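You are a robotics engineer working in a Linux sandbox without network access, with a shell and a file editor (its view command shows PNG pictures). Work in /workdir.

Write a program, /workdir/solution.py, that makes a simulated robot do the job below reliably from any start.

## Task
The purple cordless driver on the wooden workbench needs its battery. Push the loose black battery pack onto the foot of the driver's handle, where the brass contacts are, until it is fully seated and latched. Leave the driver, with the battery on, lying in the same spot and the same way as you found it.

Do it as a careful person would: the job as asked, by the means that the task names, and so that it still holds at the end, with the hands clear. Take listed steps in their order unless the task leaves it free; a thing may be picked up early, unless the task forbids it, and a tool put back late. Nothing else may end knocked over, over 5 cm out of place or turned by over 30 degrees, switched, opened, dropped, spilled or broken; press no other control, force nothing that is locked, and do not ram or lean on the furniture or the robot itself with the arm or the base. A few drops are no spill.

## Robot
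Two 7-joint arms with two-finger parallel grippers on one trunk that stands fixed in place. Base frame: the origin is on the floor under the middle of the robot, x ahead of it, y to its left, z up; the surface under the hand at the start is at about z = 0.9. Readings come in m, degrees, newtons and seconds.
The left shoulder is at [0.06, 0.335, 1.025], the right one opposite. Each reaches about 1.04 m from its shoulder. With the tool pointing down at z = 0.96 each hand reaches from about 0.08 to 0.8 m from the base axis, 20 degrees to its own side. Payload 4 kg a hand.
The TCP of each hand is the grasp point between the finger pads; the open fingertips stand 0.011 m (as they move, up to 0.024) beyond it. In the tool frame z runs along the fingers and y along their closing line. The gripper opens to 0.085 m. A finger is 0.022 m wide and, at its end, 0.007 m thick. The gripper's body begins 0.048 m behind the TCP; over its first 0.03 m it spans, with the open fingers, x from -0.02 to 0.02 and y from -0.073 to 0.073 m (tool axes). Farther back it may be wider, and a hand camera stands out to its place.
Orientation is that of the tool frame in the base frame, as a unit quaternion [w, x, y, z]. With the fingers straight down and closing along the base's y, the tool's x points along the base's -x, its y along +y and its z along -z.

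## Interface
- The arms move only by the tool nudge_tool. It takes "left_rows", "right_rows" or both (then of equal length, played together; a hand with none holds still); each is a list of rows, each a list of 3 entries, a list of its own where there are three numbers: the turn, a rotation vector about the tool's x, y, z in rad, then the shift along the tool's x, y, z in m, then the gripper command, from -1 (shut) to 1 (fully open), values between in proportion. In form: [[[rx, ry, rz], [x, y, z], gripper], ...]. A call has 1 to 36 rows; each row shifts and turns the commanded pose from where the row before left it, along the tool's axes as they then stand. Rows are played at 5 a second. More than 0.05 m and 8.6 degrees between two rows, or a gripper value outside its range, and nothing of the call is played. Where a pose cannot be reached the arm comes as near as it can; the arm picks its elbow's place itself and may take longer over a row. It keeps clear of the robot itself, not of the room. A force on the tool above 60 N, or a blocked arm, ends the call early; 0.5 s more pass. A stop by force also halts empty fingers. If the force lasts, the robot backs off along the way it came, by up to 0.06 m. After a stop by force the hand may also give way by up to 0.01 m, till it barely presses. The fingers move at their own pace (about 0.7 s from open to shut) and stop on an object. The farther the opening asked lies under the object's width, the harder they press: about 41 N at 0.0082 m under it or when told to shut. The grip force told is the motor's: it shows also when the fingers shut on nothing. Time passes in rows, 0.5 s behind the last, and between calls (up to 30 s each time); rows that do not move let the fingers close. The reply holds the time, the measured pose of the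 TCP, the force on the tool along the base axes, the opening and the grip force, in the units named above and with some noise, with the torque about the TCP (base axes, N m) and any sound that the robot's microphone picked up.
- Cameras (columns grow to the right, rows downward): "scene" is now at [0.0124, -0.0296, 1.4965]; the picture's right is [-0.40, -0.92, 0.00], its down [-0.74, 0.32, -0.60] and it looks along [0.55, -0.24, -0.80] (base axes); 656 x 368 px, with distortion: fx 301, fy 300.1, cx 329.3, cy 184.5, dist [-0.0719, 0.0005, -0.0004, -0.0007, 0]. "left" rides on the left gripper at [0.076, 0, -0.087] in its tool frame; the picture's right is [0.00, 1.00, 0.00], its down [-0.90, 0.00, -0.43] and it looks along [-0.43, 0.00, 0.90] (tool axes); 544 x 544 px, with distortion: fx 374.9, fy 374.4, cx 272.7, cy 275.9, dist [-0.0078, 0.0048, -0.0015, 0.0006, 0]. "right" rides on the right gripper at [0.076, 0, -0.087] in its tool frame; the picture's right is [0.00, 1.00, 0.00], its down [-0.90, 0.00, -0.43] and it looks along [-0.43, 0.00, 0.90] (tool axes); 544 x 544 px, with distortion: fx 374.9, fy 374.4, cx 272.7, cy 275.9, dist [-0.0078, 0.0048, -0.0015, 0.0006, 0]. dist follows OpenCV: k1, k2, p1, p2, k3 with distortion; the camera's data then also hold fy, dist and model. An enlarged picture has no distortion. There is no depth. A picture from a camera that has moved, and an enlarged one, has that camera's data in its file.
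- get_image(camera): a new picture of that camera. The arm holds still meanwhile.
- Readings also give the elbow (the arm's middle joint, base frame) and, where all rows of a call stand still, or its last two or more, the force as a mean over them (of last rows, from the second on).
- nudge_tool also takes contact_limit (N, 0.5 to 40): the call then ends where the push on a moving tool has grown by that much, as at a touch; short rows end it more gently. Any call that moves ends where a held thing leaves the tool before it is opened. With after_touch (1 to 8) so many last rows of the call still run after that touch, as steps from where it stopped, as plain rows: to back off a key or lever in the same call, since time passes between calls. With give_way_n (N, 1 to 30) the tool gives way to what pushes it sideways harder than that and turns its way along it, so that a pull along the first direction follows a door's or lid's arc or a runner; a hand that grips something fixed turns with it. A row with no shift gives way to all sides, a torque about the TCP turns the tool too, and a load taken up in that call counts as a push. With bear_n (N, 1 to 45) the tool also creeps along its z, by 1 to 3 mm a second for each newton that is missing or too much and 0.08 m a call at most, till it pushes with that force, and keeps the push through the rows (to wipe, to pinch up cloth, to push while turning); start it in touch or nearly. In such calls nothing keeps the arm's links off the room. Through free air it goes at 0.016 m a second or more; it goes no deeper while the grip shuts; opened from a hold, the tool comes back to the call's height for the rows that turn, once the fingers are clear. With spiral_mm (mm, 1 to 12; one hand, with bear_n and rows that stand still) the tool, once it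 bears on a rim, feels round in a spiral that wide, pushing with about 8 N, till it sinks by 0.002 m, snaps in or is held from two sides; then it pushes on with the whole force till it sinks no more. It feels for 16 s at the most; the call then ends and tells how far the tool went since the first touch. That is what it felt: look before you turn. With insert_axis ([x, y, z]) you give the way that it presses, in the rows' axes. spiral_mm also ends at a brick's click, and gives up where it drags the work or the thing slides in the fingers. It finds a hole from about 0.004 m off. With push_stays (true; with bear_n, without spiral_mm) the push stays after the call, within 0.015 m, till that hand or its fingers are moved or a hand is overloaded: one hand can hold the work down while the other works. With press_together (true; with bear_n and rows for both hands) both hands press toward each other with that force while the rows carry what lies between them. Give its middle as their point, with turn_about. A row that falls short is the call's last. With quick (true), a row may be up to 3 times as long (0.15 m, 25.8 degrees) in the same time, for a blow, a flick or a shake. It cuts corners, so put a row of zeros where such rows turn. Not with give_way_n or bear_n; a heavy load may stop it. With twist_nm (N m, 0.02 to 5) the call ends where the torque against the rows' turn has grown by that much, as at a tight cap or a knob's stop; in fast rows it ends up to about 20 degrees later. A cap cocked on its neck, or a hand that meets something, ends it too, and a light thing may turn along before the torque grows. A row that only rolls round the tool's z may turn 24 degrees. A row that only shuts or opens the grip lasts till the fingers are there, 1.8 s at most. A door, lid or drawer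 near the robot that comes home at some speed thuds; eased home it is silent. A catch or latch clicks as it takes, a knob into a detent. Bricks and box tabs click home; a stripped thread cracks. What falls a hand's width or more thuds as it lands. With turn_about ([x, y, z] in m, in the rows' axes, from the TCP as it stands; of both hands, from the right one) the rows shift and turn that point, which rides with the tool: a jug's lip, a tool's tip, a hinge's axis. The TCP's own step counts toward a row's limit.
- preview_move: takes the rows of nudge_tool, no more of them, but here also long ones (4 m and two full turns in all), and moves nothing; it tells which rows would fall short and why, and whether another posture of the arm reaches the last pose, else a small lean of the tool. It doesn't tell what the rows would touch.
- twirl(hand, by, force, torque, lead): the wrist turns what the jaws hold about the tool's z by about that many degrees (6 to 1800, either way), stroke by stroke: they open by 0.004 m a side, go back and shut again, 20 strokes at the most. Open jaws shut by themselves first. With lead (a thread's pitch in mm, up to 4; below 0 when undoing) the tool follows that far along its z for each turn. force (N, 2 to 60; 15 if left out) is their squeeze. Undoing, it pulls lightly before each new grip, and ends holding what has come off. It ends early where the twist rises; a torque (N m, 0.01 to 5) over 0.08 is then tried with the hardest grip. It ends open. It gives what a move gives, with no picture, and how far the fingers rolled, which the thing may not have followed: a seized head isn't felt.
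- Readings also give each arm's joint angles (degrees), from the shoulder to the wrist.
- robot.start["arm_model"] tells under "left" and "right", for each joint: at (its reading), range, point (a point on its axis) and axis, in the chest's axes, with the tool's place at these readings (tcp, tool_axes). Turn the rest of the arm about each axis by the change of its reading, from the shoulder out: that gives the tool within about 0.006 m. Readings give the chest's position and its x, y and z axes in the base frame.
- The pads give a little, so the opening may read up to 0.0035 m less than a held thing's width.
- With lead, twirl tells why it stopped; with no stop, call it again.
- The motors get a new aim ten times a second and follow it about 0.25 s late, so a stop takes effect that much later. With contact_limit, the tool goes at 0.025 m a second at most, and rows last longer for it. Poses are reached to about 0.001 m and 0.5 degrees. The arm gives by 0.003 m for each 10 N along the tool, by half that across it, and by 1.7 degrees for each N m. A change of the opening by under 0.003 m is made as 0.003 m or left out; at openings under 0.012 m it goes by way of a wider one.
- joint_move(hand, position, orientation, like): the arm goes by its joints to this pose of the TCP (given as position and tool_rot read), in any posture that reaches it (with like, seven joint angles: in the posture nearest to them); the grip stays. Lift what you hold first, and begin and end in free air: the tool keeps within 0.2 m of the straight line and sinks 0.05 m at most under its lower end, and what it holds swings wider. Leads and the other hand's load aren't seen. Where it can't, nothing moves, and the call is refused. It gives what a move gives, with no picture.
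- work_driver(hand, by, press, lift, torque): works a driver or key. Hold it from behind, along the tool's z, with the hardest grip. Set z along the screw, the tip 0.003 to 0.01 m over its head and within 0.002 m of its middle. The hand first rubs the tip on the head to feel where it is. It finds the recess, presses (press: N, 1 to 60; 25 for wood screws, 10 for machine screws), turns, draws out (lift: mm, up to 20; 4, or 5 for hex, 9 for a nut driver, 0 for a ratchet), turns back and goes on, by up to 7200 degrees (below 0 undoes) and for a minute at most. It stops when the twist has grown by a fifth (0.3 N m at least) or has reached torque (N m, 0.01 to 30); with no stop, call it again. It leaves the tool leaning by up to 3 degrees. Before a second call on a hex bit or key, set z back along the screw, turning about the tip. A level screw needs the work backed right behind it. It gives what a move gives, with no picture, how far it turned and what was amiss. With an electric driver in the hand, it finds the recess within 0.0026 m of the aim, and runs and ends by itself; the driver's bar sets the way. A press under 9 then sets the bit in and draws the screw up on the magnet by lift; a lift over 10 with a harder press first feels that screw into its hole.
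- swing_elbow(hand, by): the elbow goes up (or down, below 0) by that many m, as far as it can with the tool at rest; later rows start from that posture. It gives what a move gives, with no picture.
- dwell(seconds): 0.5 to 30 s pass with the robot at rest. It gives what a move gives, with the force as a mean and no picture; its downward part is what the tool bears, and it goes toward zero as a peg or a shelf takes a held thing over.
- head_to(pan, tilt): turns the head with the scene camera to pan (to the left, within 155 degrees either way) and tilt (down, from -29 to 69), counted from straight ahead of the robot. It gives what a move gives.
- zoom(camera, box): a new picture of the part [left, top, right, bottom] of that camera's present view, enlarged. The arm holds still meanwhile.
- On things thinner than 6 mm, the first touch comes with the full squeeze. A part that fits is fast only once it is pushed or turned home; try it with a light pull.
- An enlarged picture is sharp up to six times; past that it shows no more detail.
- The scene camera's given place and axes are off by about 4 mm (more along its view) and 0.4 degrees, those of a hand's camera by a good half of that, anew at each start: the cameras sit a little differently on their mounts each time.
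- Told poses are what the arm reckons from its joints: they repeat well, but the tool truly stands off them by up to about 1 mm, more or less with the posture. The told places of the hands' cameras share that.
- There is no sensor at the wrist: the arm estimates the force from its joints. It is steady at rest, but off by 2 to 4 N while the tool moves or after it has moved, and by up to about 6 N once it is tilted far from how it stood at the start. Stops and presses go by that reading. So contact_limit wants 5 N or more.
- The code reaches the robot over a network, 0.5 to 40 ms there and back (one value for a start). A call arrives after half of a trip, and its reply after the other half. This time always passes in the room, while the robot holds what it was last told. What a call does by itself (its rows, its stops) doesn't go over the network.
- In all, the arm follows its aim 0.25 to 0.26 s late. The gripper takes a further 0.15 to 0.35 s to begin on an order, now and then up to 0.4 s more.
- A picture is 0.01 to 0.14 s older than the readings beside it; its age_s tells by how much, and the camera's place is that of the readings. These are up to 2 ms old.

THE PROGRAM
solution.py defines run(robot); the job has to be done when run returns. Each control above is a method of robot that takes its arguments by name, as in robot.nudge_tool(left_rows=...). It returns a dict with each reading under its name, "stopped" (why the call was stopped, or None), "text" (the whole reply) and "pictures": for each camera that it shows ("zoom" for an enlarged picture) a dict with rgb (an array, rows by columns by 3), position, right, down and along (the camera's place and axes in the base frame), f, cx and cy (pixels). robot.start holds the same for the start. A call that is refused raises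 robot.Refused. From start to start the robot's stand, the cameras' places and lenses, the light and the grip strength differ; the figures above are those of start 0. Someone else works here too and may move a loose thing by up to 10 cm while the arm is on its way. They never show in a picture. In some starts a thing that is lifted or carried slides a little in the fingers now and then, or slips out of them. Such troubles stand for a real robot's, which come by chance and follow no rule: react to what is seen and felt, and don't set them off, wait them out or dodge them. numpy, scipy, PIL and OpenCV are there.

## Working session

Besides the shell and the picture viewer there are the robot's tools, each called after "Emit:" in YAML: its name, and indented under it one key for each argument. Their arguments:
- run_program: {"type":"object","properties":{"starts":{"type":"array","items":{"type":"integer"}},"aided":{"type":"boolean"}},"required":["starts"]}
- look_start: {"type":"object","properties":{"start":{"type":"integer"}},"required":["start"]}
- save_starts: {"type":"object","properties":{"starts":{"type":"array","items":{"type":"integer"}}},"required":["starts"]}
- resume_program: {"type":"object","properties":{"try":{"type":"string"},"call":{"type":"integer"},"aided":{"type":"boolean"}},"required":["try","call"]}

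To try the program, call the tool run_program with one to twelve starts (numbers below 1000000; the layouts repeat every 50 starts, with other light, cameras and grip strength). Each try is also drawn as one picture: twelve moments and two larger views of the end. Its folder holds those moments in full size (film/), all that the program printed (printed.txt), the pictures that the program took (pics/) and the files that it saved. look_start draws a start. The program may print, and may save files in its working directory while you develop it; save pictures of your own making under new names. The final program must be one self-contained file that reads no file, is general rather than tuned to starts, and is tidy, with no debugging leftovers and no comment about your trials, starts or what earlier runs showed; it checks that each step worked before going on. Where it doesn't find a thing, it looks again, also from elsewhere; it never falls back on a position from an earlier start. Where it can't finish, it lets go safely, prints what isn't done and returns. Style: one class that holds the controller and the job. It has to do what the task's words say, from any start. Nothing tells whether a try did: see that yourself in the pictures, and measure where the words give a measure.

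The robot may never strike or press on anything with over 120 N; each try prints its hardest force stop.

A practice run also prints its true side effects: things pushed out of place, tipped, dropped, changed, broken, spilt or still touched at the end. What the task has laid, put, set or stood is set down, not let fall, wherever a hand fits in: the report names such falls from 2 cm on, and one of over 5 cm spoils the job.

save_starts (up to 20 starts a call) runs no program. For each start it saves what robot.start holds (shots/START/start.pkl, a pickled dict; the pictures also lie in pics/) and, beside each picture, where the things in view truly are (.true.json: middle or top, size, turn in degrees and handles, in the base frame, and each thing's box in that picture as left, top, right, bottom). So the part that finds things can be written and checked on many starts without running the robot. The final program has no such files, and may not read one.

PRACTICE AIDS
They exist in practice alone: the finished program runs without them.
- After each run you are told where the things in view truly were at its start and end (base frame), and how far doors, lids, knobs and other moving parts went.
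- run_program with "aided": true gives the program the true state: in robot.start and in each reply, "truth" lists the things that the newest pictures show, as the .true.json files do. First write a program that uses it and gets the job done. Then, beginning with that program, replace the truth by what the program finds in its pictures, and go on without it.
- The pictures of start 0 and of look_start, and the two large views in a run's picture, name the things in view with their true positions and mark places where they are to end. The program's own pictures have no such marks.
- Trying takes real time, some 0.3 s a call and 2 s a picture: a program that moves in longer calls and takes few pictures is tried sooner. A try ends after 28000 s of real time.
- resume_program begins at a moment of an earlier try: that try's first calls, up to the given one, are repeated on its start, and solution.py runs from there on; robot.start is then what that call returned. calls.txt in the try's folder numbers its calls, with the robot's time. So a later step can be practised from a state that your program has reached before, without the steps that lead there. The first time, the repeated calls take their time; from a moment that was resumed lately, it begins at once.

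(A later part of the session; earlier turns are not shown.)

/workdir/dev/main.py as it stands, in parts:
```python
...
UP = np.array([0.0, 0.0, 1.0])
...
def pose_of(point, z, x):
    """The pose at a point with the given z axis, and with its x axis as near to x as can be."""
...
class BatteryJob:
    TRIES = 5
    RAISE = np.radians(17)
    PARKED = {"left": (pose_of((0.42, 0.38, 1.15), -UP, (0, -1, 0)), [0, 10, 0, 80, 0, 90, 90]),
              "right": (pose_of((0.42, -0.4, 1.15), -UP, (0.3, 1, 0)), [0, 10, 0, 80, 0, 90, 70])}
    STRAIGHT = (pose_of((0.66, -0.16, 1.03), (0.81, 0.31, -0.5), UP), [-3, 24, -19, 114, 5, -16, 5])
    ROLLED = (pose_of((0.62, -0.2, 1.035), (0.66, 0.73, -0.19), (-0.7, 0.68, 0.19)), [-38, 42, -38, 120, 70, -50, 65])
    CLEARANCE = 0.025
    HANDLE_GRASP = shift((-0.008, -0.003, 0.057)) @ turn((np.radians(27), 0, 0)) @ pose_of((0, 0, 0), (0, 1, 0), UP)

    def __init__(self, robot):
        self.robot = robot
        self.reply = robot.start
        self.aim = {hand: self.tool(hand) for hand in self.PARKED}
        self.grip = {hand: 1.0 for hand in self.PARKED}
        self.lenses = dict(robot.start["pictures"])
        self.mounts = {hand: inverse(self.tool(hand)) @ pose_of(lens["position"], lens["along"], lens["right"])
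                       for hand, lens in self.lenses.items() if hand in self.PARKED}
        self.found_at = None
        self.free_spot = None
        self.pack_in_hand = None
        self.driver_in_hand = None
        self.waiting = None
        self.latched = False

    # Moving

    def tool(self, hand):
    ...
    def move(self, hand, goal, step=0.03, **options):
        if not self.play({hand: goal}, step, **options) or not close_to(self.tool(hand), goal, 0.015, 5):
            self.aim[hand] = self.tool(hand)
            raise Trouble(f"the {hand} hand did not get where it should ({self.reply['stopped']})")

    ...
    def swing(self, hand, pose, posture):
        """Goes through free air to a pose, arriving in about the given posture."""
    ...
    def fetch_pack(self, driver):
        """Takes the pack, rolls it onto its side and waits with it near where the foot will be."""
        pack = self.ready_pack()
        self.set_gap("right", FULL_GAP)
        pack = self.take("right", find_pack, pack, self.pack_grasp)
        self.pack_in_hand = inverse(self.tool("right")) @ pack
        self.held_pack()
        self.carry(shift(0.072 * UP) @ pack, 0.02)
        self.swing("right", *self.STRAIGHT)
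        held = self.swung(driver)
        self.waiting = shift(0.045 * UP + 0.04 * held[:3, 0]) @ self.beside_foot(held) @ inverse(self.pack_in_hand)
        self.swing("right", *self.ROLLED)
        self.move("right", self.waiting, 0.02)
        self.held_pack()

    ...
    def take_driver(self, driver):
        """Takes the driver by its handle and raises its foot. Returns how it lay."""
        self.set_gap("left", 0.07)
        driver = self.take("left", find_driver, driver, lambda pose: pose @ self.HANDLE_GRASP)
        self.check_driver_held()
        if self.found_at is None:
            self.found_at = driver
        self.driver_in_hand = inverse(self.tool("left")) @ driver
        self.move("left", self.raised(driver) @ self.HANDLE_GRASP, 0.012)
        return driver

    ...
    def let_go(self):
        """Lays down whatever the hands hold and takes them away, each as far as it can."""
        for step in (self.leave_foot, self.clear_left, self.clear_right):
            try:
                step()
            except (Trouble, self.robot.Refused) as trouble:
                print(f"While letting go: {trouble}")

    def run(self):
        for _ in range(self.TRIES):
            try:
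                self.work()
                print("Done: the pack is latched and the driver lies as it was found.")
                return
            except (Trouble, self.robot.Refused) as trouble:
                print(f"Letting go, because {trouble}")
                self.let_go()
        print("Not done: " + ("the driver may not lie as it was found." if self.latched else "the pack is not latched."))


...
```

View /workdir/runs/029_start0/film.png

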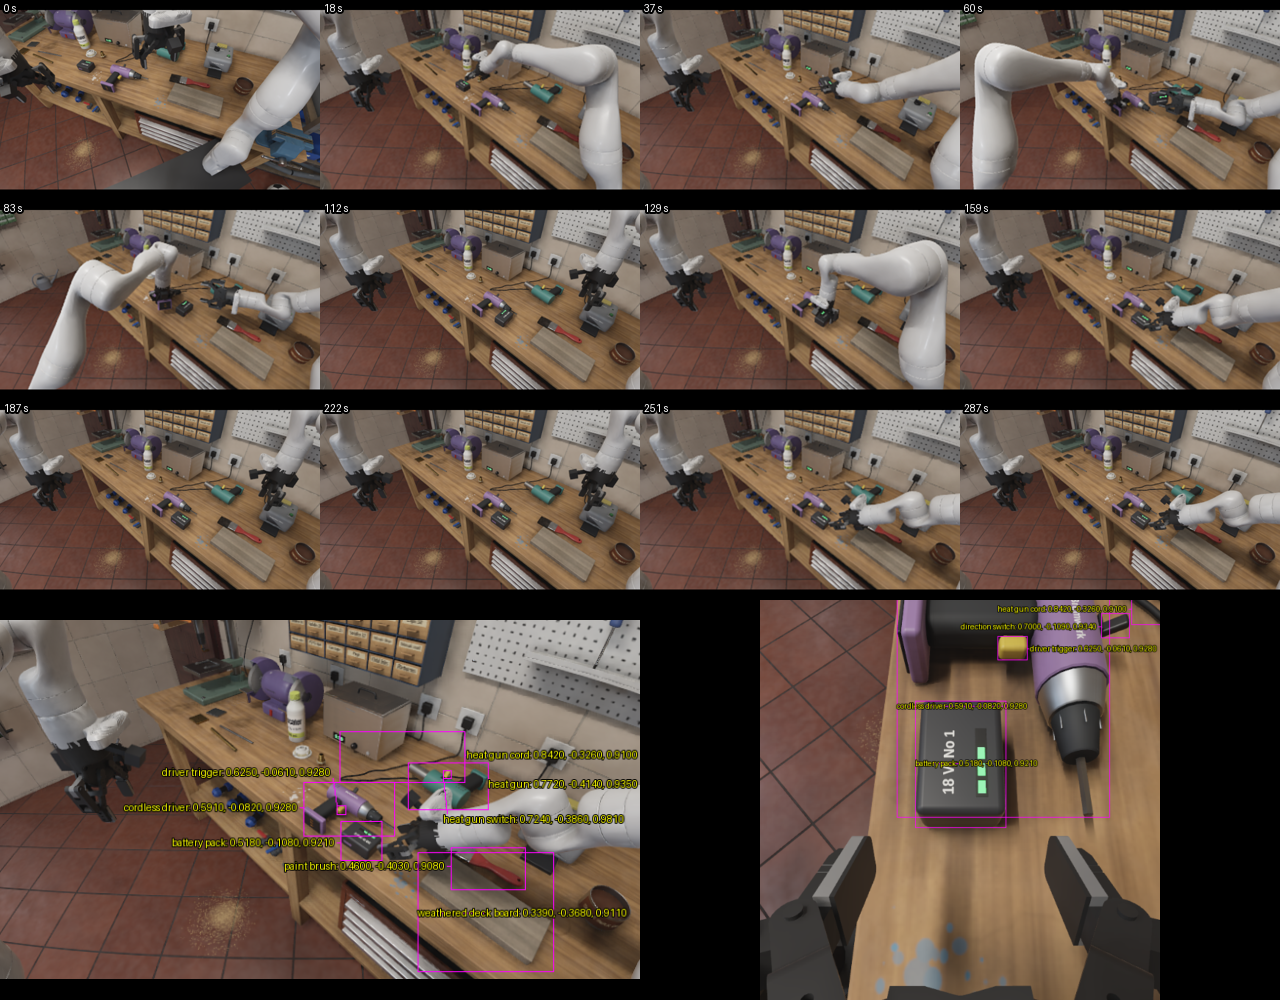

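```bash
cd /workdir && grep -v '^      fit' runs/029_start0/log.txt | sed -n 55,150p | cut -c1-200
```

```text
#58 91.7 l [0.6184, -0.0125, 0.9296] g65.7 F[-2, 3, 1] q[25, 36, -6, 84, -7, 34, 22]  
#59 94.2 l [0.5735, 0.0316, 1.0546] g65.7 F[-2, 2, 2] q[23, 22, -4, 84, -9, 49, 23]  
#60 98.7 l [0.42, 0.3805, 1.1495] g65.7 F[-3, 3, 1] q[-9, 7, -1, 80, 0, 93, 98]  
#61 99.8 r [0.6195, -0.2, 1.0338] g74.1 F[-1, 3, 0] q[-42, 41, -38, 120, 72, -47, 64]  
#62 102.9 r [0.6593, -0.1598, 1.0295] g74.1 F[-1, 0, -1] q[-16, 25, -37, 117, -17, -19, 30]  
#63 103.6 l [0.42, 0.38, 1.1499] g65.7 F[-3, 3, 2] q[-9, 7, -1, 80, 0, 93, 98]  
#64 110.0 r [0.4197, -0.4003, 1.1501] g74.1 F[0, -1, 0] q[-15, 7, -4, 80, 0, 93, 84]  
  #68 zoom scene [('cor', [0.591, -0.082, 0.928], -135.0, 90), ('bat', [0.534, -0.129, 0.921], 137.0, 0)]
    find_driver (array([0.5753, 0.0279, 0.928 ]), -134.1)
  #72 zoom scene [('cor', [0.591, -0.082, 0.928], -135.0, 90), ('bat', [0.534, -0.129, 0.921], 137.0, 0)]
    find_pack (array([ 0.5384, -0.1229,  0.921 ]), 138.3)
#73 115.2 r [0.4197, -0.4001, 1.1499] g85.3 F[0, -1, 0] q[-15, 7, -4, 79, 0, 93, 84]  
#74 118.7 r [0.5383, -0.1232, 1.0806] g85.3 F[0, 0, 0] q[31, 30, 15, 61, -7, 90, 120]  
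#75 119.4 r [0.5385, -0.1231, 1.0796] g85.3 F[0, 0, 1] q[31, 30, 15, 61, -7, 90, 120]  
  #77 zoom right [('cor', [0.591, -0.082, 0.928], -135.0, 90), ('bat', [0.534, -0.129, 0.921], 137.0, 0)]
    find_pack (array([ 0.5308, -0.1269,  0.921 ]), 137.3)
#78 124.2 r [0.5303, -0.1264, 0.9994] g85.3 F[0, 0, 1] q[31, 30, 14, 76, -7, 76, 119]  
  #80 zoom right [('cor', [0.591, -0.082, 0.928], -135.0, 90), ('bat', [0.534, -0.129, 0.921], 137.0, 0)]
    find_pack (array([ 0.5313, -0.1269,  0.921 ]), 137.2)
#81 126.0 r [0.5315, -0.1268, 0.9999] g85.3 F[-1, 0, 1] q[31, 30, 14, 75, -7, 76, 120]  
#82 129.2 r [0.5311, -0.1267, 0.9298] g85.3 F[-1, -1, 1] q[32, 33, 14, 83, -8, 64, 121]  
#83 131.1 r [0.5312, -0.1265, 0.9299] g60.1 F[0, 0, 2] q[32, 33, 14, 83, -8, 64, 121]  
#84 132.5 r [0.5309, -0.1264, 1.0099] g60.1 F[-1, 0, -6] q[32, 30, 15, 74, -7, 77, 120]  
#85 138.1 r [0.5178, -0.1086, 1.01] g60.1 F[1, -1, -3] q[28, 29, 4, 75, -2, 77, 22]  
#86 139.2 r [0.5176, -0.1078, 0.9594] g60.1 F[-2, -1, -4] q[28, 31, 4, 81, -2, 68, 22]  
#87 140.9 r [0.5175, -0.1079, 0.9299] g60.1 F[0, 0, -2] q[28, 33, 4, 84, -2, 64, 22]  
#88 142.2 r [0.5174, -0.1078, 0.9303] g74.3 F[0, 0, 0] q[28, 32, 4, 84, -2, 64, 21]  
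#89 144.9 r [0.5176, -0.1067, 1.0292] g74.3 F[0, 0, -1] q[28, 28, 4, 72, -2, 80, 21]  
#90 148.7 r [0.4195, -0.3996, 1.1492] g74.3 F[0, 1, -1] q[-12, 7, -1, 80, 0, 93, 84]  
  #94 zoom scene [('cor', [0.591, -0.082, 0.928], -135.0, 90), ('bat', [0.515, -0.11, 0.921], 45.0, 0)]
    find_pack (array([ 0.5185, -0.1045,  0.921 ]), 45.8)
#95 151.9 r [0.4199, -0.3996, 1.1495] g85.3 F[0, 0, 0] q[-12, 7, -1, 80, 0, 93, 85]  
#96 154.4 r [0.4414, -0.1842, 1.0415] g85.3 F[0, 0, 0] q[-8, -3, -5, 129, -60, 38, 94]  
  #98 zoom right [('cor', [0.591, -0.082, 0.928], -135.0, 90), ('bat', [0.515, -0.11, 0.921], 45.0, 0)]
    find_pack (array([ 0.5163, -0.1075,  0.921 ]), 45.6)
#99 158.9 r [0.4692, -0.1563, 0.9784] g85.3 F[0, -1, 0] q[-4, 8, -9, 132, -84, 27, 117]  
  #101 zoom right [('cor', [0.591, -0.082, 0.928], -135.0, 90), ('bat', [0.515, -0.11, 0.921], 45.0, 0)]
    find_pack (array([ 0.5166, -0.1078,  0.921 ]), 45.4)
#102 160.7 r [0.4691, -0.1563, 0.9787] g85.3 F[-1, 1, 0] q[-4, 8, -9, 133, -85, 26, 117]  
#103 164.2 r [0.5033, -0.1218, 0.9288] g85.3 F[-1, 1, 2] q[6, 20, -5, 131, -112, 24, 141]  
#104 166.0 r [0.5031, -0.1215, 0.9292] g60.8 F[-1, 1, 1] q[6, 19, -5, 131, -112, 24, 141]  
  #106 zoom right [('cor', [0.591, -0.082, 0.928], -135.0, 90), ('bat', [0.515, -0.11, 0.921], 45.0, 0)]
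    find_held_pack (array([ 0.5158, -0.1085,  0.9237]), 45.3)
    SLID [-0.9  0.1  2.8] [-0.4 -0.1 -0. ]
#107 168.4 r [0.5027, -0.1217, 0.9979] g60.8 F[0, 1, -4] q[4, 10, -8, 125, -75, 23, 101]  
#109 169.1 l [0.42, 0.38, 1.1499] g65.7 F[-2, 2, 2] q[-9, 7, -1, 80, 0, 93, 98]  
#110 171.4 r [0.5049, -0.1211, 1.005] g60.8 F[0, 0, -4] q[-30, 14, -47, 123, -57, 15, 86]  
#111 172.7 r [0.5045, -0.1224, 0.9564] g60.8 F[-1, 1, -4] q[-38, 30, -64, 127, -63, -6, 97]  
#112 175.0 r [0.5047, -0.1214, 0.9297] g60.3 F[1, 0, -4] q[-38, 40, -70, 129, -58, -16, 96] stopped in row 7 (right hand): the force on the tool changed by as much as was asked; the commanded pose now
#113 176.1 r [0.5048, -0.1214, 0.9298] g74.3 F[0, -1, 0] q[-38, 40, -70, 129, -58, -16, 96]  
#114 178.0 r [0.4548, -0.1725, 1.0004] g74.3 F[0, 2, -1] q[-62, 12, -70, 131, -62, 19, 97]  
#115 178.8 l [0.4199, 0.38, 1.1499] g65.7 F[-1, 4, 0] q[-9, 7, -1, 80, 0, 93, 98]  
#116 183.2 r [0.4202, -0.3999, 1.15] g74.3 F[0, 1, 0] q[-18, 7, -8, 80, 1, 93, 84]  
  #120 zoom scene [('cor', [0.591, -0.082, 0.928], -135.0, 90), ('bat', [0.517, -0.109, 0.921], 45.0, 0)]
    find_driver (array([0.5754, 0.0279, 0.928 ]), -134.1)
  #124 zoom scene [('cor', [0.591, -0.082, 0.928], -135.0, 90), ('bat', [0.517, -0.109, 0.921], 45.0, 0)]
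    find_pack (array([ 0.5203, -0.1035,  0.921 ]), 45.7)
#125 188.4 r [0.42, -0.3998, 1.1492] g85.3 F[0, 0, -1] q[-18, 8, -8, 80, 1, 93, 84]  
#126 190.8 r [0.4434, -0.183, 1.0413] g85.3 F[-1, 1, 1] q[-14, -3, -11, 129, -60, 38, 92]  
  #128 zoom right [('cor', [0.591, -0.082, 0.928], -135.0, 90), ('bat', [0.517, -0.109, 0.921], 45.0, 0)]
    find_pack (array([ 0.5183, -0.1068,  0.921 ]), 45.5)
#129 195.5 r [0.4699, -0.1555, 0.9779] g85.3 F[0, 1, -1] q[-10, 9, -15, 132, -84, 25, 115]  
  #131 zoom right [('cor', [0.591, -0.082, 0.928], -135.0, 90), ('bat', [0.517, -0.109, 0.921], 45.0, 0)]
    find_pack (array([ 0.5181, -0.1068,  0.921 ]), 45.3)
#132 197.5 r [0.47, -0.1555, 0.9781] g85.3 F[0, 1, 0] q[-10, 9, -16, 132, -84, 25, 115]  
#133 201.0 r [0.5051, -0.1198, 0.9276] g85.3 F[-2, 0, -1] q[0, 20, -13, 130, -115, 21, 144]  
#134 202.8 r [0.5045, -0.1202, 0.9281] g62.0 F[-1, 1, 0] q[1, 20, -13, 130, -115, 21, 144]  
  #136 zoom right [('cor', [0.591, -0.082, 0.928], -135.0, 90), ('bat', [0.516, -0.109, 0.921], 45.0, 0)]
    find_held_pack (array([ 0.5169, -0.1076,  0.9239]), 44.8)
    SLID [-1.3  0.4  3. ] [-0.4  0.2 -0.5]
#137 205.4 r [0.5059, -0.1194, 0.9951] g62.0 F[-1, 0, -4] q[-5, 12, -18, 124, -73, 21, 99]  
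#139 206.1 l [0.42, 0.38, 1.1499] g65.7 F[-4, 4, 1] q[-9, 7, -1, 80, 0, 93, 98]  
#140 208.1 r [0.5049, -0.1212, 1.0035] g62.0 F[-2, 2, -4] q[-28, 14, -45, 123, -58, 16, 86]  
#141 209.2 r [0.5052, -0.1208, 0.9553] g62.0 F[0, 1, -4] q[-37, 30, -64, 127, -66, -5, 100]  
#142 211.4 r [0.5052, -0.1208, 0.9281] g62.0 F[-1, 0, -3] q[-38, 40, -69, 129, -59, -16, 97] stopped in row 6 (right hand): the force on the tool changed by as much as was asked; the commanded pose no
#143 212.5 r [0.5053, -0.1208, 0.9282] g76.9 F[0, 0, 0] q[-38, 40, -69, 129, -59, -16, 97]  
#144 214.4 r [0.4567, -0.1714, 0.9997] g76.9 F[-1, 1, 0] q[-60, 12, -69, 131, -61, 19, 96]  
#145 215.1 l [0.4199, 0.38, 1.15] g65.7 F[-2, 1, 0] q[-9, 7, -1, 80, 0, 93, 98]  
#146 219.5 r [0.4204, -0.3996, 1.1496] g76.9 F[0, 0, 0] q[-16, 7, -5, 80, 1, 93, 84]  
  #150 zoom scene [('cor', [0.591, -0.082, 0.928], -135.0, 90), ('bat', [0.517, -0.109, 0.921], 46.0, 0)]
    find_driver (array([0.5754, 0.028 , 0.928 ]), -134.2)
  #154 zoom scene [('cor', [0.591, -0.082, 0.928], -135.0, 90), ('bat', [0.517, -0.109, 0.921], 46.0, 0)]
    find_pack (array([ 0.5202, -0.1033,  0.921 ]), 46.0)
#155 224.8 r [0.4204, -0.3999, 1.1496] g85.3 F[0, 0, -1] q[-16, 7, -5, 80, 1, 93, 84]  
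#156 227.2 r [0.4431, -0.1828, 1.0422] g85.3 F[-1, 2, -1] q[-12, -3, -8, 129, -61, 38, 94]  
  #158 zoom right [('cor', [0.591, -0.082, 0.928], -135.0, 90), ('bat', [0.517, -0.109, 0.921], 46.0, 0)]
    find_pack (array([ 0.5182, -0.1064,  0.921 ]), 45.9)
#159 231.9 r [0.4701, -0.1543, 0.9796] g85.3 F[-1, 0, -1] q[-3, 8, -8, 132, -84, 27, 116]  
  #161 zoom right [('cor', [0.591, -0.082, 0.928], -135.0, 90), ('bat', [0.517, -0.109, 0.921], 46.0, 0)]
    find_pack (array([ 0.5184, -0.1067,  0.921 ]), 45.5)
#162 233.6 r [0.4701, -0.1545, 0.9798] g85.3 F[-2, 1, 0] q[-3, 8, -8, 132, -85, 27, 116]  
#163 237.1 r [0.5056, -0.1192, 0.9293] g85.3 F[-1, 0, 0] q[4, 20, -7, 130, -112, 24, 141]  
#164 238.9 r [0.5055, -0.1197, 0.9298] g61.6 F[-3, 1, 1] q[4, 20, -7, 131, -112, 24, 141]  
  #166 zoom right [('cor', [0.591, -0.082, 0.928], -135.0, 90), ('bat', [0.516, -0.109, 0.921], 46.0, 0)]
    find_held_pack (array([ 0.5168, -0.1077,  0.9237]), 45.5)
    SLID [-1.8  0.5  2.7] [-0.5 -0.  -0. ]
```

View /workdir/runs/029_start3/film.png

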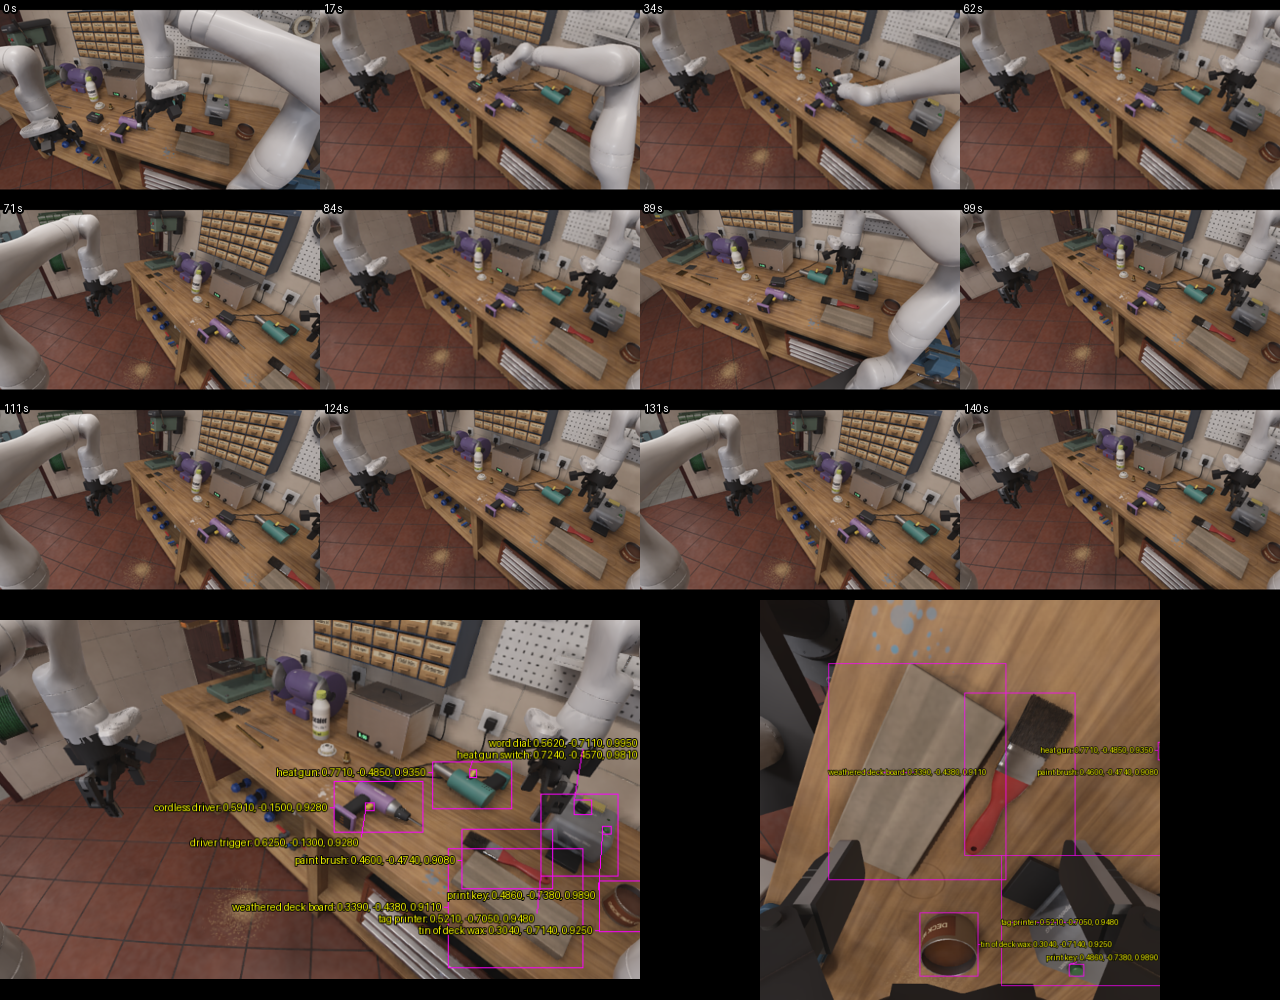

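```bash
cd /workdir && grep -v '^      fit' runs/029_start3/log.txt | sed -n 20,90p | cut -c1-200; echo; grep -v '^      fit' runs/029_start1/log.txt | grep -n 'zoom\|find_driver' | cut -c1-200
```

```text
#23 30.5 r [0.804, 0.025, 0.9984] g61.6 F[2, 0, -4] q[16, 49, -6, 56, -24, 35, 42]  
#24 34.0 r [0.6604, -0.1605, 1.0306] g61.6 F[2, 0, -4] q[-4, 22, -21, 117, 4, -18, 6]  
#25 35.3 r [0.6602, -0.1601, 1.0297] g85.1 F[1, 0, 1] q[-4, 22, -21, 117, 4, -18, 6]  ['heard: click']
#26 36.2 r [0.6192, -0.1761, 1.0546] g85.1 F[2, 0, 0] q[-12, 15, -27, 122, 9, -15, 1]  
#28 38.7 r [0.6192, -0.1752, 1.0548] g0.0 F[2, 0, 1] q[-12, 15, -27, 122, 9, -15, 1]  
#29 42.5 r [0.6202, -0.2002, 1.035] g0.0 F[3, -1, 1] q[-40, 39, -36, 120, 72, -48, 62]  
#30 44.4 r [0.5377, -0.2879, 1.0299] g0.0 F[3, -1, 2] q[-57, 37, -32, 123, 97, -60, 52]  
  #32 zoom right [('cor', [0.591, -0.15, 0.928], -135.0, 90), ('bat', [0.776, -0.199, 0.926], 59.0, 174)]
    find_held_pack None
#33 47.0 r [0.5379, -0.2878, 1.0296] g74.9 F[3, 0, 1] q[-57, 37, -32, 123, 97, -60, 52]  
#34 48.7 r [0.4845, -0.3576, 1.0474] g74.9 F[3, -1, 0] q[-68, 34, -27, 121, 110, -71, 46]  
#35 50.0 r [0.5378, -0.2879, 1.0692] g74.9 F[2, -1, 0] q[-58, 31, -32, 121, 98, -62, 44]  
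#36 50.7 l [0.4197, 0.38, 1.1504] g85.1 F[-1, 0, 0] q[-12, 7, -5, 80, 0, 93, 98]  
#37 52.2 r [0.6196, -0.2002, 1.034] g74.9 F[1, -1, 1] q[-40, 39, -35, 120, 72, -49, 62]  
#38 55.1 r [0.6602, -0.16, 1.03] g74.9 F[2, 0, 0] q[-15, 25, -36, 117, -15, -19, 28]  
#39 55.8 l [0.4197, 0.3801, 1.1504] g85.1 F[-2, 2, 2] q[-12, 7, -5, 80, 0, 93, 98]  
#40 62.1 r [0.4202, -0.3998, 1.1498] g74.9 F[2, 1, 0] q[-16, 7, -5, 80, 1, 93, 84]  
  #44 zoom scene [('cor', [0.591, -0.15, 0.928], -135.0, 90)]
    find_driver (array([ 0.5724, -0.048 ,  0.928 ]), -134.6)
  #48 zoom scene [('cor', [0.591, -0.15, 0.928], -135.0, 90)]
    find_pack None
  #52 zoom scene [('cor', [0.591, -0.15, 0.928], -135.0, 90)]
    find_pack None
  #56 zoom scene [('cor', [0.591, -0.15, 0.928], -135.0, 90)]
    find_pack None
  #60 zoom scene [('cor', [0.591, -0.15, 0.928], -135.0, 90)]
    find_pack None
  #64 zoom scene [('cor', [0.591, -0.15, 0.928], -135.0, 90)]
    find_pack None
  #68 zoom scene [('cor', [0.591, -0.15, 0.928], -135.0, 90)]
    find_tumbled_pack (array([ 0.7688, -0.2028,  0.93  ]), -120.7)
#69 80.3 r [0.4202, -0.3998, 1.1499] g85.1 F[2, 1, 0] q[-16, 7, -5, 80, 1, 93, 84]  
#71 81.0 l [0.4197, 0.38, 1.1504] g85.1 F[1, 0, 0] q[-12, 7, -5, 80, 0, 93, 98]  
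#72 81.7 l [0.4197, 0.38, 1.1504] g85.1 F[1, 0, 0] q[-12, 7, -5, 80, 0, 93, 98]  
#73 82.4 r [0.4202, -0.3998, 1.1498] g85.1 F[2, 1, 0] q[-16, 7, -5, 80, 1, 93, 84]  
  #77 zoom scene [('cor', [0.591, -0.15, 0.928], -135.0, 90)]
    find_driver (array([ 0.5726, -0.0481,  0.928 ]), -134.7)
  #81 zoom scene [('cor', [0.591, -0.15, 0.928], -135.0, 90)]
    find_pack None
  #85 zoom scene [('cor', [0.591, -0.15, 0.928], -135.0, 90)]
    find_pack None
  #89 zoom scene [('cor', [0.591, -0.15, 0.928], -135.0, 90)]
    find_pack None
  #93 zoom scene [('cor', [0.591, -0.15, 0.928], -135.0, 90)]
    find_pack None
  #97 zoom scene [('cor', [0.591, -0.15, 0.928], -135.0, 90)]
    find_pack None
  #101 zoom scene [('cor', [0.591, -0.15, 0.928], -135.0, 90)]
    find_tumbled_pack (array([ 0.7696, -0.1994,  0.93  ]), -122.0)
#102 100.0 r [0.4202, -0.3998, 1.1499] g85.1 F[2, 1, 0] q[-16, 7, -5, 80, 1, 93, 84]  
#104 100.8 l [0.4197, 0.38, 1.1504] g85.1 F[1, 0, 1] q[-12, 7, -5, 80, 0, 93, 98]  
#105 101.5 l [0.4197, 0.38, 1.1504] g85.1 F[1, 0, 1] q[-12, 7, -5, 80, 0, 93, 98]  
#106 102.2 r [0.4202, -0.3998, 1.1498] g85.1 F[2, 1, 0] q[-16, 7, -5, 80, 1, 93, 84]  
  #110 zoom scene [('cor', [0.591, -0.15, 0.928], -135.0, 90)]
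    find_driver (array([ 0.5727, -0.0481,  0.928 ]), -134.6)
  #114 zoom scene [('cor', [0.591, -0.15, 0.928], -135.0, 90)]
    find_pack None
  #118 zoom scene [('cor', [0.591, -0.15, 0.928], -135.0, 90)]
    find_pack None
  #122 zoom scene [('cor', [0.591, -0.15, 0.928], -135.0, 90)]
    find_pack None
  #126 zoom scene [('cor', [0.591, -0.15, 0.928], -135.0, 90)]
    find_pack None
  #130 zoom scene [('cor', [0.591, -0.15, 0.928], -135.0, 90)]
    find_pack None
  #134 zoom scene [('cor', [0.591, -0.15, 0.928], -135.0, 90)]
    find_tumbled_pack (array([ 0.7725, -0.1991,  0.93  ]), -122.1)
#135 119.9 r [0.4202, -0.3998, 1.1498] g85.1 F[2, 1, 0] q[-16, 7, -5, 80, 1, 93, 84]  
#137 120.6 l [0.4197, 0.38, 1.1504] g85.1 F[1, 0, 1] q[-12, 7, -5, 80, 0, 93, 98]  
#138 121.3 l [0.4197, 0.38, 1.1504] g85.1 F[1, 0, 1] q[-12, 7, -5, 80, 0, 93, 98]  
#139 122.0 r [0.4202, -0.3998, 1.1498] g85.1 F[2, 1, 0] q[-16, 7, -5, 80, 1, 93, 84]  

3:  #6 zoom scene [('cor', [0.663, -0.08, 0.928], -135.0, 90)]
4:    find_driver (array([0.6403, 0.0289, 0.928 ]), -134.7)
5:  #10 zoom scene [('cor', [0.663, -0.08, 0.928], -135.0, 90)]
9:  #14 zoom right [('cor', [0.663, -0.08, 0.928], -135.0, 90), ('bat', [0.884, 0.106, 0.921], 45.0, 0)]
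12:  #17 zoom right [('cor', [0.663, -0.08, 0.928], -135.0, 90), ('bat', [0.884, 0.106, 0.921], 45.0, 0)]
17:  #22 zoom right [('cor', [0.663, -0.08, 0.928], -135.0, 90), ('bat', [0.886, 0.104, 0.921], 45.0, 0)]
27:  #32 zoom right [('cor', [0.667, -0.084, 0.928], -130.0, 90), ('bat', [0.61, -0.107, 0.921], -150.0, 0)]
37:  #44 zoom scene [('cor', [0.667, -0.084, 0.928], -130.0, 90), ('bat', [0.61, -0.107, 0.921], -150.0, 0)]
38:    find_driver (array([0.6361, 0.0235, 0.928 ]), -129.8)
39:  #48 zoom scene [('cor', [0.667, -0.084, 0.928], -130.0, 90), ('bat', [0.61, -0.107, 0.921], -150.0, 0)]
44:  #53 zoom right [('cor', [0.667, -0.084, 0.928], -130.0, 90), ('bat', [0.61, -0.107, 0.921], -150.0, 0)]
47:  #56 zoom right [('cor', [0.667, -0.084, 0.928], -130.0, 90), ('bat', [0.61, -0.107, 0.921], -150.0, 0)]
59:  #70 zoom scene [('cor', [0.667, -0.084, 0.928], -130.0, 90), ('bat', [0.588, -0.118, 0.921], 50.0, 0)]
63:  #74 zoom right [('cor', [0.667, -0.084, 0.928], -130.0, 90), ('bat', [0.588, -0.118, 0.921], 50.0, 0)]
66:  #77 zoom right [('cor', [0.667, -0.084, 0.928], -130.0, 90), ('bat', [0.588, -0.118, 0.921], 50.0, 0)]
71:  #82 zoom right [('cor', [0.667, -0.084, 0.928], -130.0, 90), ('bat', [0.589, -0.119, 0.921], 51.0, 0)]
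83:  #96 zoom scene [('cor', [0.667, -0.084, 0.928], -130.0, 90), ('bat', [0.588, -0.117, 0.921], 50.0, 0)]
84:    find_driver (array([0.6362, 0.0235, 0.928 ]), -129.9)
85:  #100 zoom scene [('cor', [0.667, -0.084, 0.928], -130.0, 90), ('bat', [0.588, -0.117, 0.921], 50.0, 0)]
89:  #104 zoom right [('cor', [0.667, -0.084, 0.928], -130.0, 90), ('bat', [0.588, -0.117, 0.921], 50.0, 0)]
92:  #107 zoom right [('cor', [0.667, -0.084, 0.928], -130.0, 90), ('bat', [0.588, -0.117, 0.921], 50.0, 0)]
97:  #112 zoom right [('cor', [0.667, -0.084, 0.928], -130.0, 90), ('bat', [0.589, -0.117, 0.921], 50.0, 0)]
104:  #118 zoom right [('cor', [0.667, -0.084, 0.928], -130.0, 90), ('bat', [0.633, -0.2, 1.026], 104.0, 72)]
109:  #122 zoom left [('cor', [0.667, -0.084, 0.928], -130.0, 90), ('bat', [0.633, -0.2, 1.026], 104.0, 72)]
110:    find_driver (array([0.6394, 0.0155, 0.928 ]), -129.6)
112:  #125 zoom left [('cor', [0.667, -0.084, 0.928], -130.0, 90), ('bat', [0.633, -0.2, 1.026], 104.0, 72)]
113:    find_driver (array([0.6388, 0.0158, 0.928 ]), -129.5)
120:  #133 zoom right [('cor', [0.723, -0.073, 0.942], -77.0, 74), ('bat', [0.621, -0.165, 0.979], 104.0, 72)]
123:  #136 zoom right [('cor', [0.723, -0.073, 0.942], -77.0, 74), ('bat', [0.586, -0.045, 0.978], 104.0, 74)]
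128:  #140 zoom right [('cor', [0.724, -0.072, 0.943], -77.0, 74), ('bat', [0.607, -0.039, 0.973], 104.0, 73)]
169:  #164 zoom left [('cor', [0.667, -0.084, 0.929], -130.0, 89), ('bat', [0.623, 0.03, 0.93], 50.0, 89)]
170:    find_driver (array([0.6395, 0.0153, 0.928 ]), -129.6)
```

```bash
cd /workdir && python - <<'E'
s=open('dev/main.py').read()
def rep(a,b):
    global s
    assert s.count(a)==1,(s.count(a),a)
    s=s.replace(a,b)
rep('''    STRAIGHT = (pose_of''','''    LIFTED = pose_of((0.8, 0.025, 1.02), (0.5, 0.5, -0.7), UP)
    STRAIGHT = (pose_of''')
rep('''        self.swing("right", *self.STRAIGHT)
        held''','''        self.move("right", self.LIFTED, 0.02)
        self.swing("right", *self.STRAIGHT)
        held''')
rep('''        if self.found_at is None:
            self.found_at = driver
        self.driver_in_hand = inverse''','''        if not self.retrying:
            self.found_at = driver
        self.driver_in_hand = inverse''')
rep('''        if self.found_at is None:
            self.free_spot''','''        if self.found_at is None:
            self.found_at = driver
            self.free_spot''')
rep('''        self.latched = False

''','''        self.latched = False
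        self.retrying = False

''')
rep('''                self.let_go()
''','''                self.let_go()
                self.retrying = True
''')
open('dev/main.py','w').write(s)
E
cat dev/main.py dev/wrap.py > solution.py && python -c "import ast;ast.parse(open('solution.py').read())"
```

```text
(no output)
```

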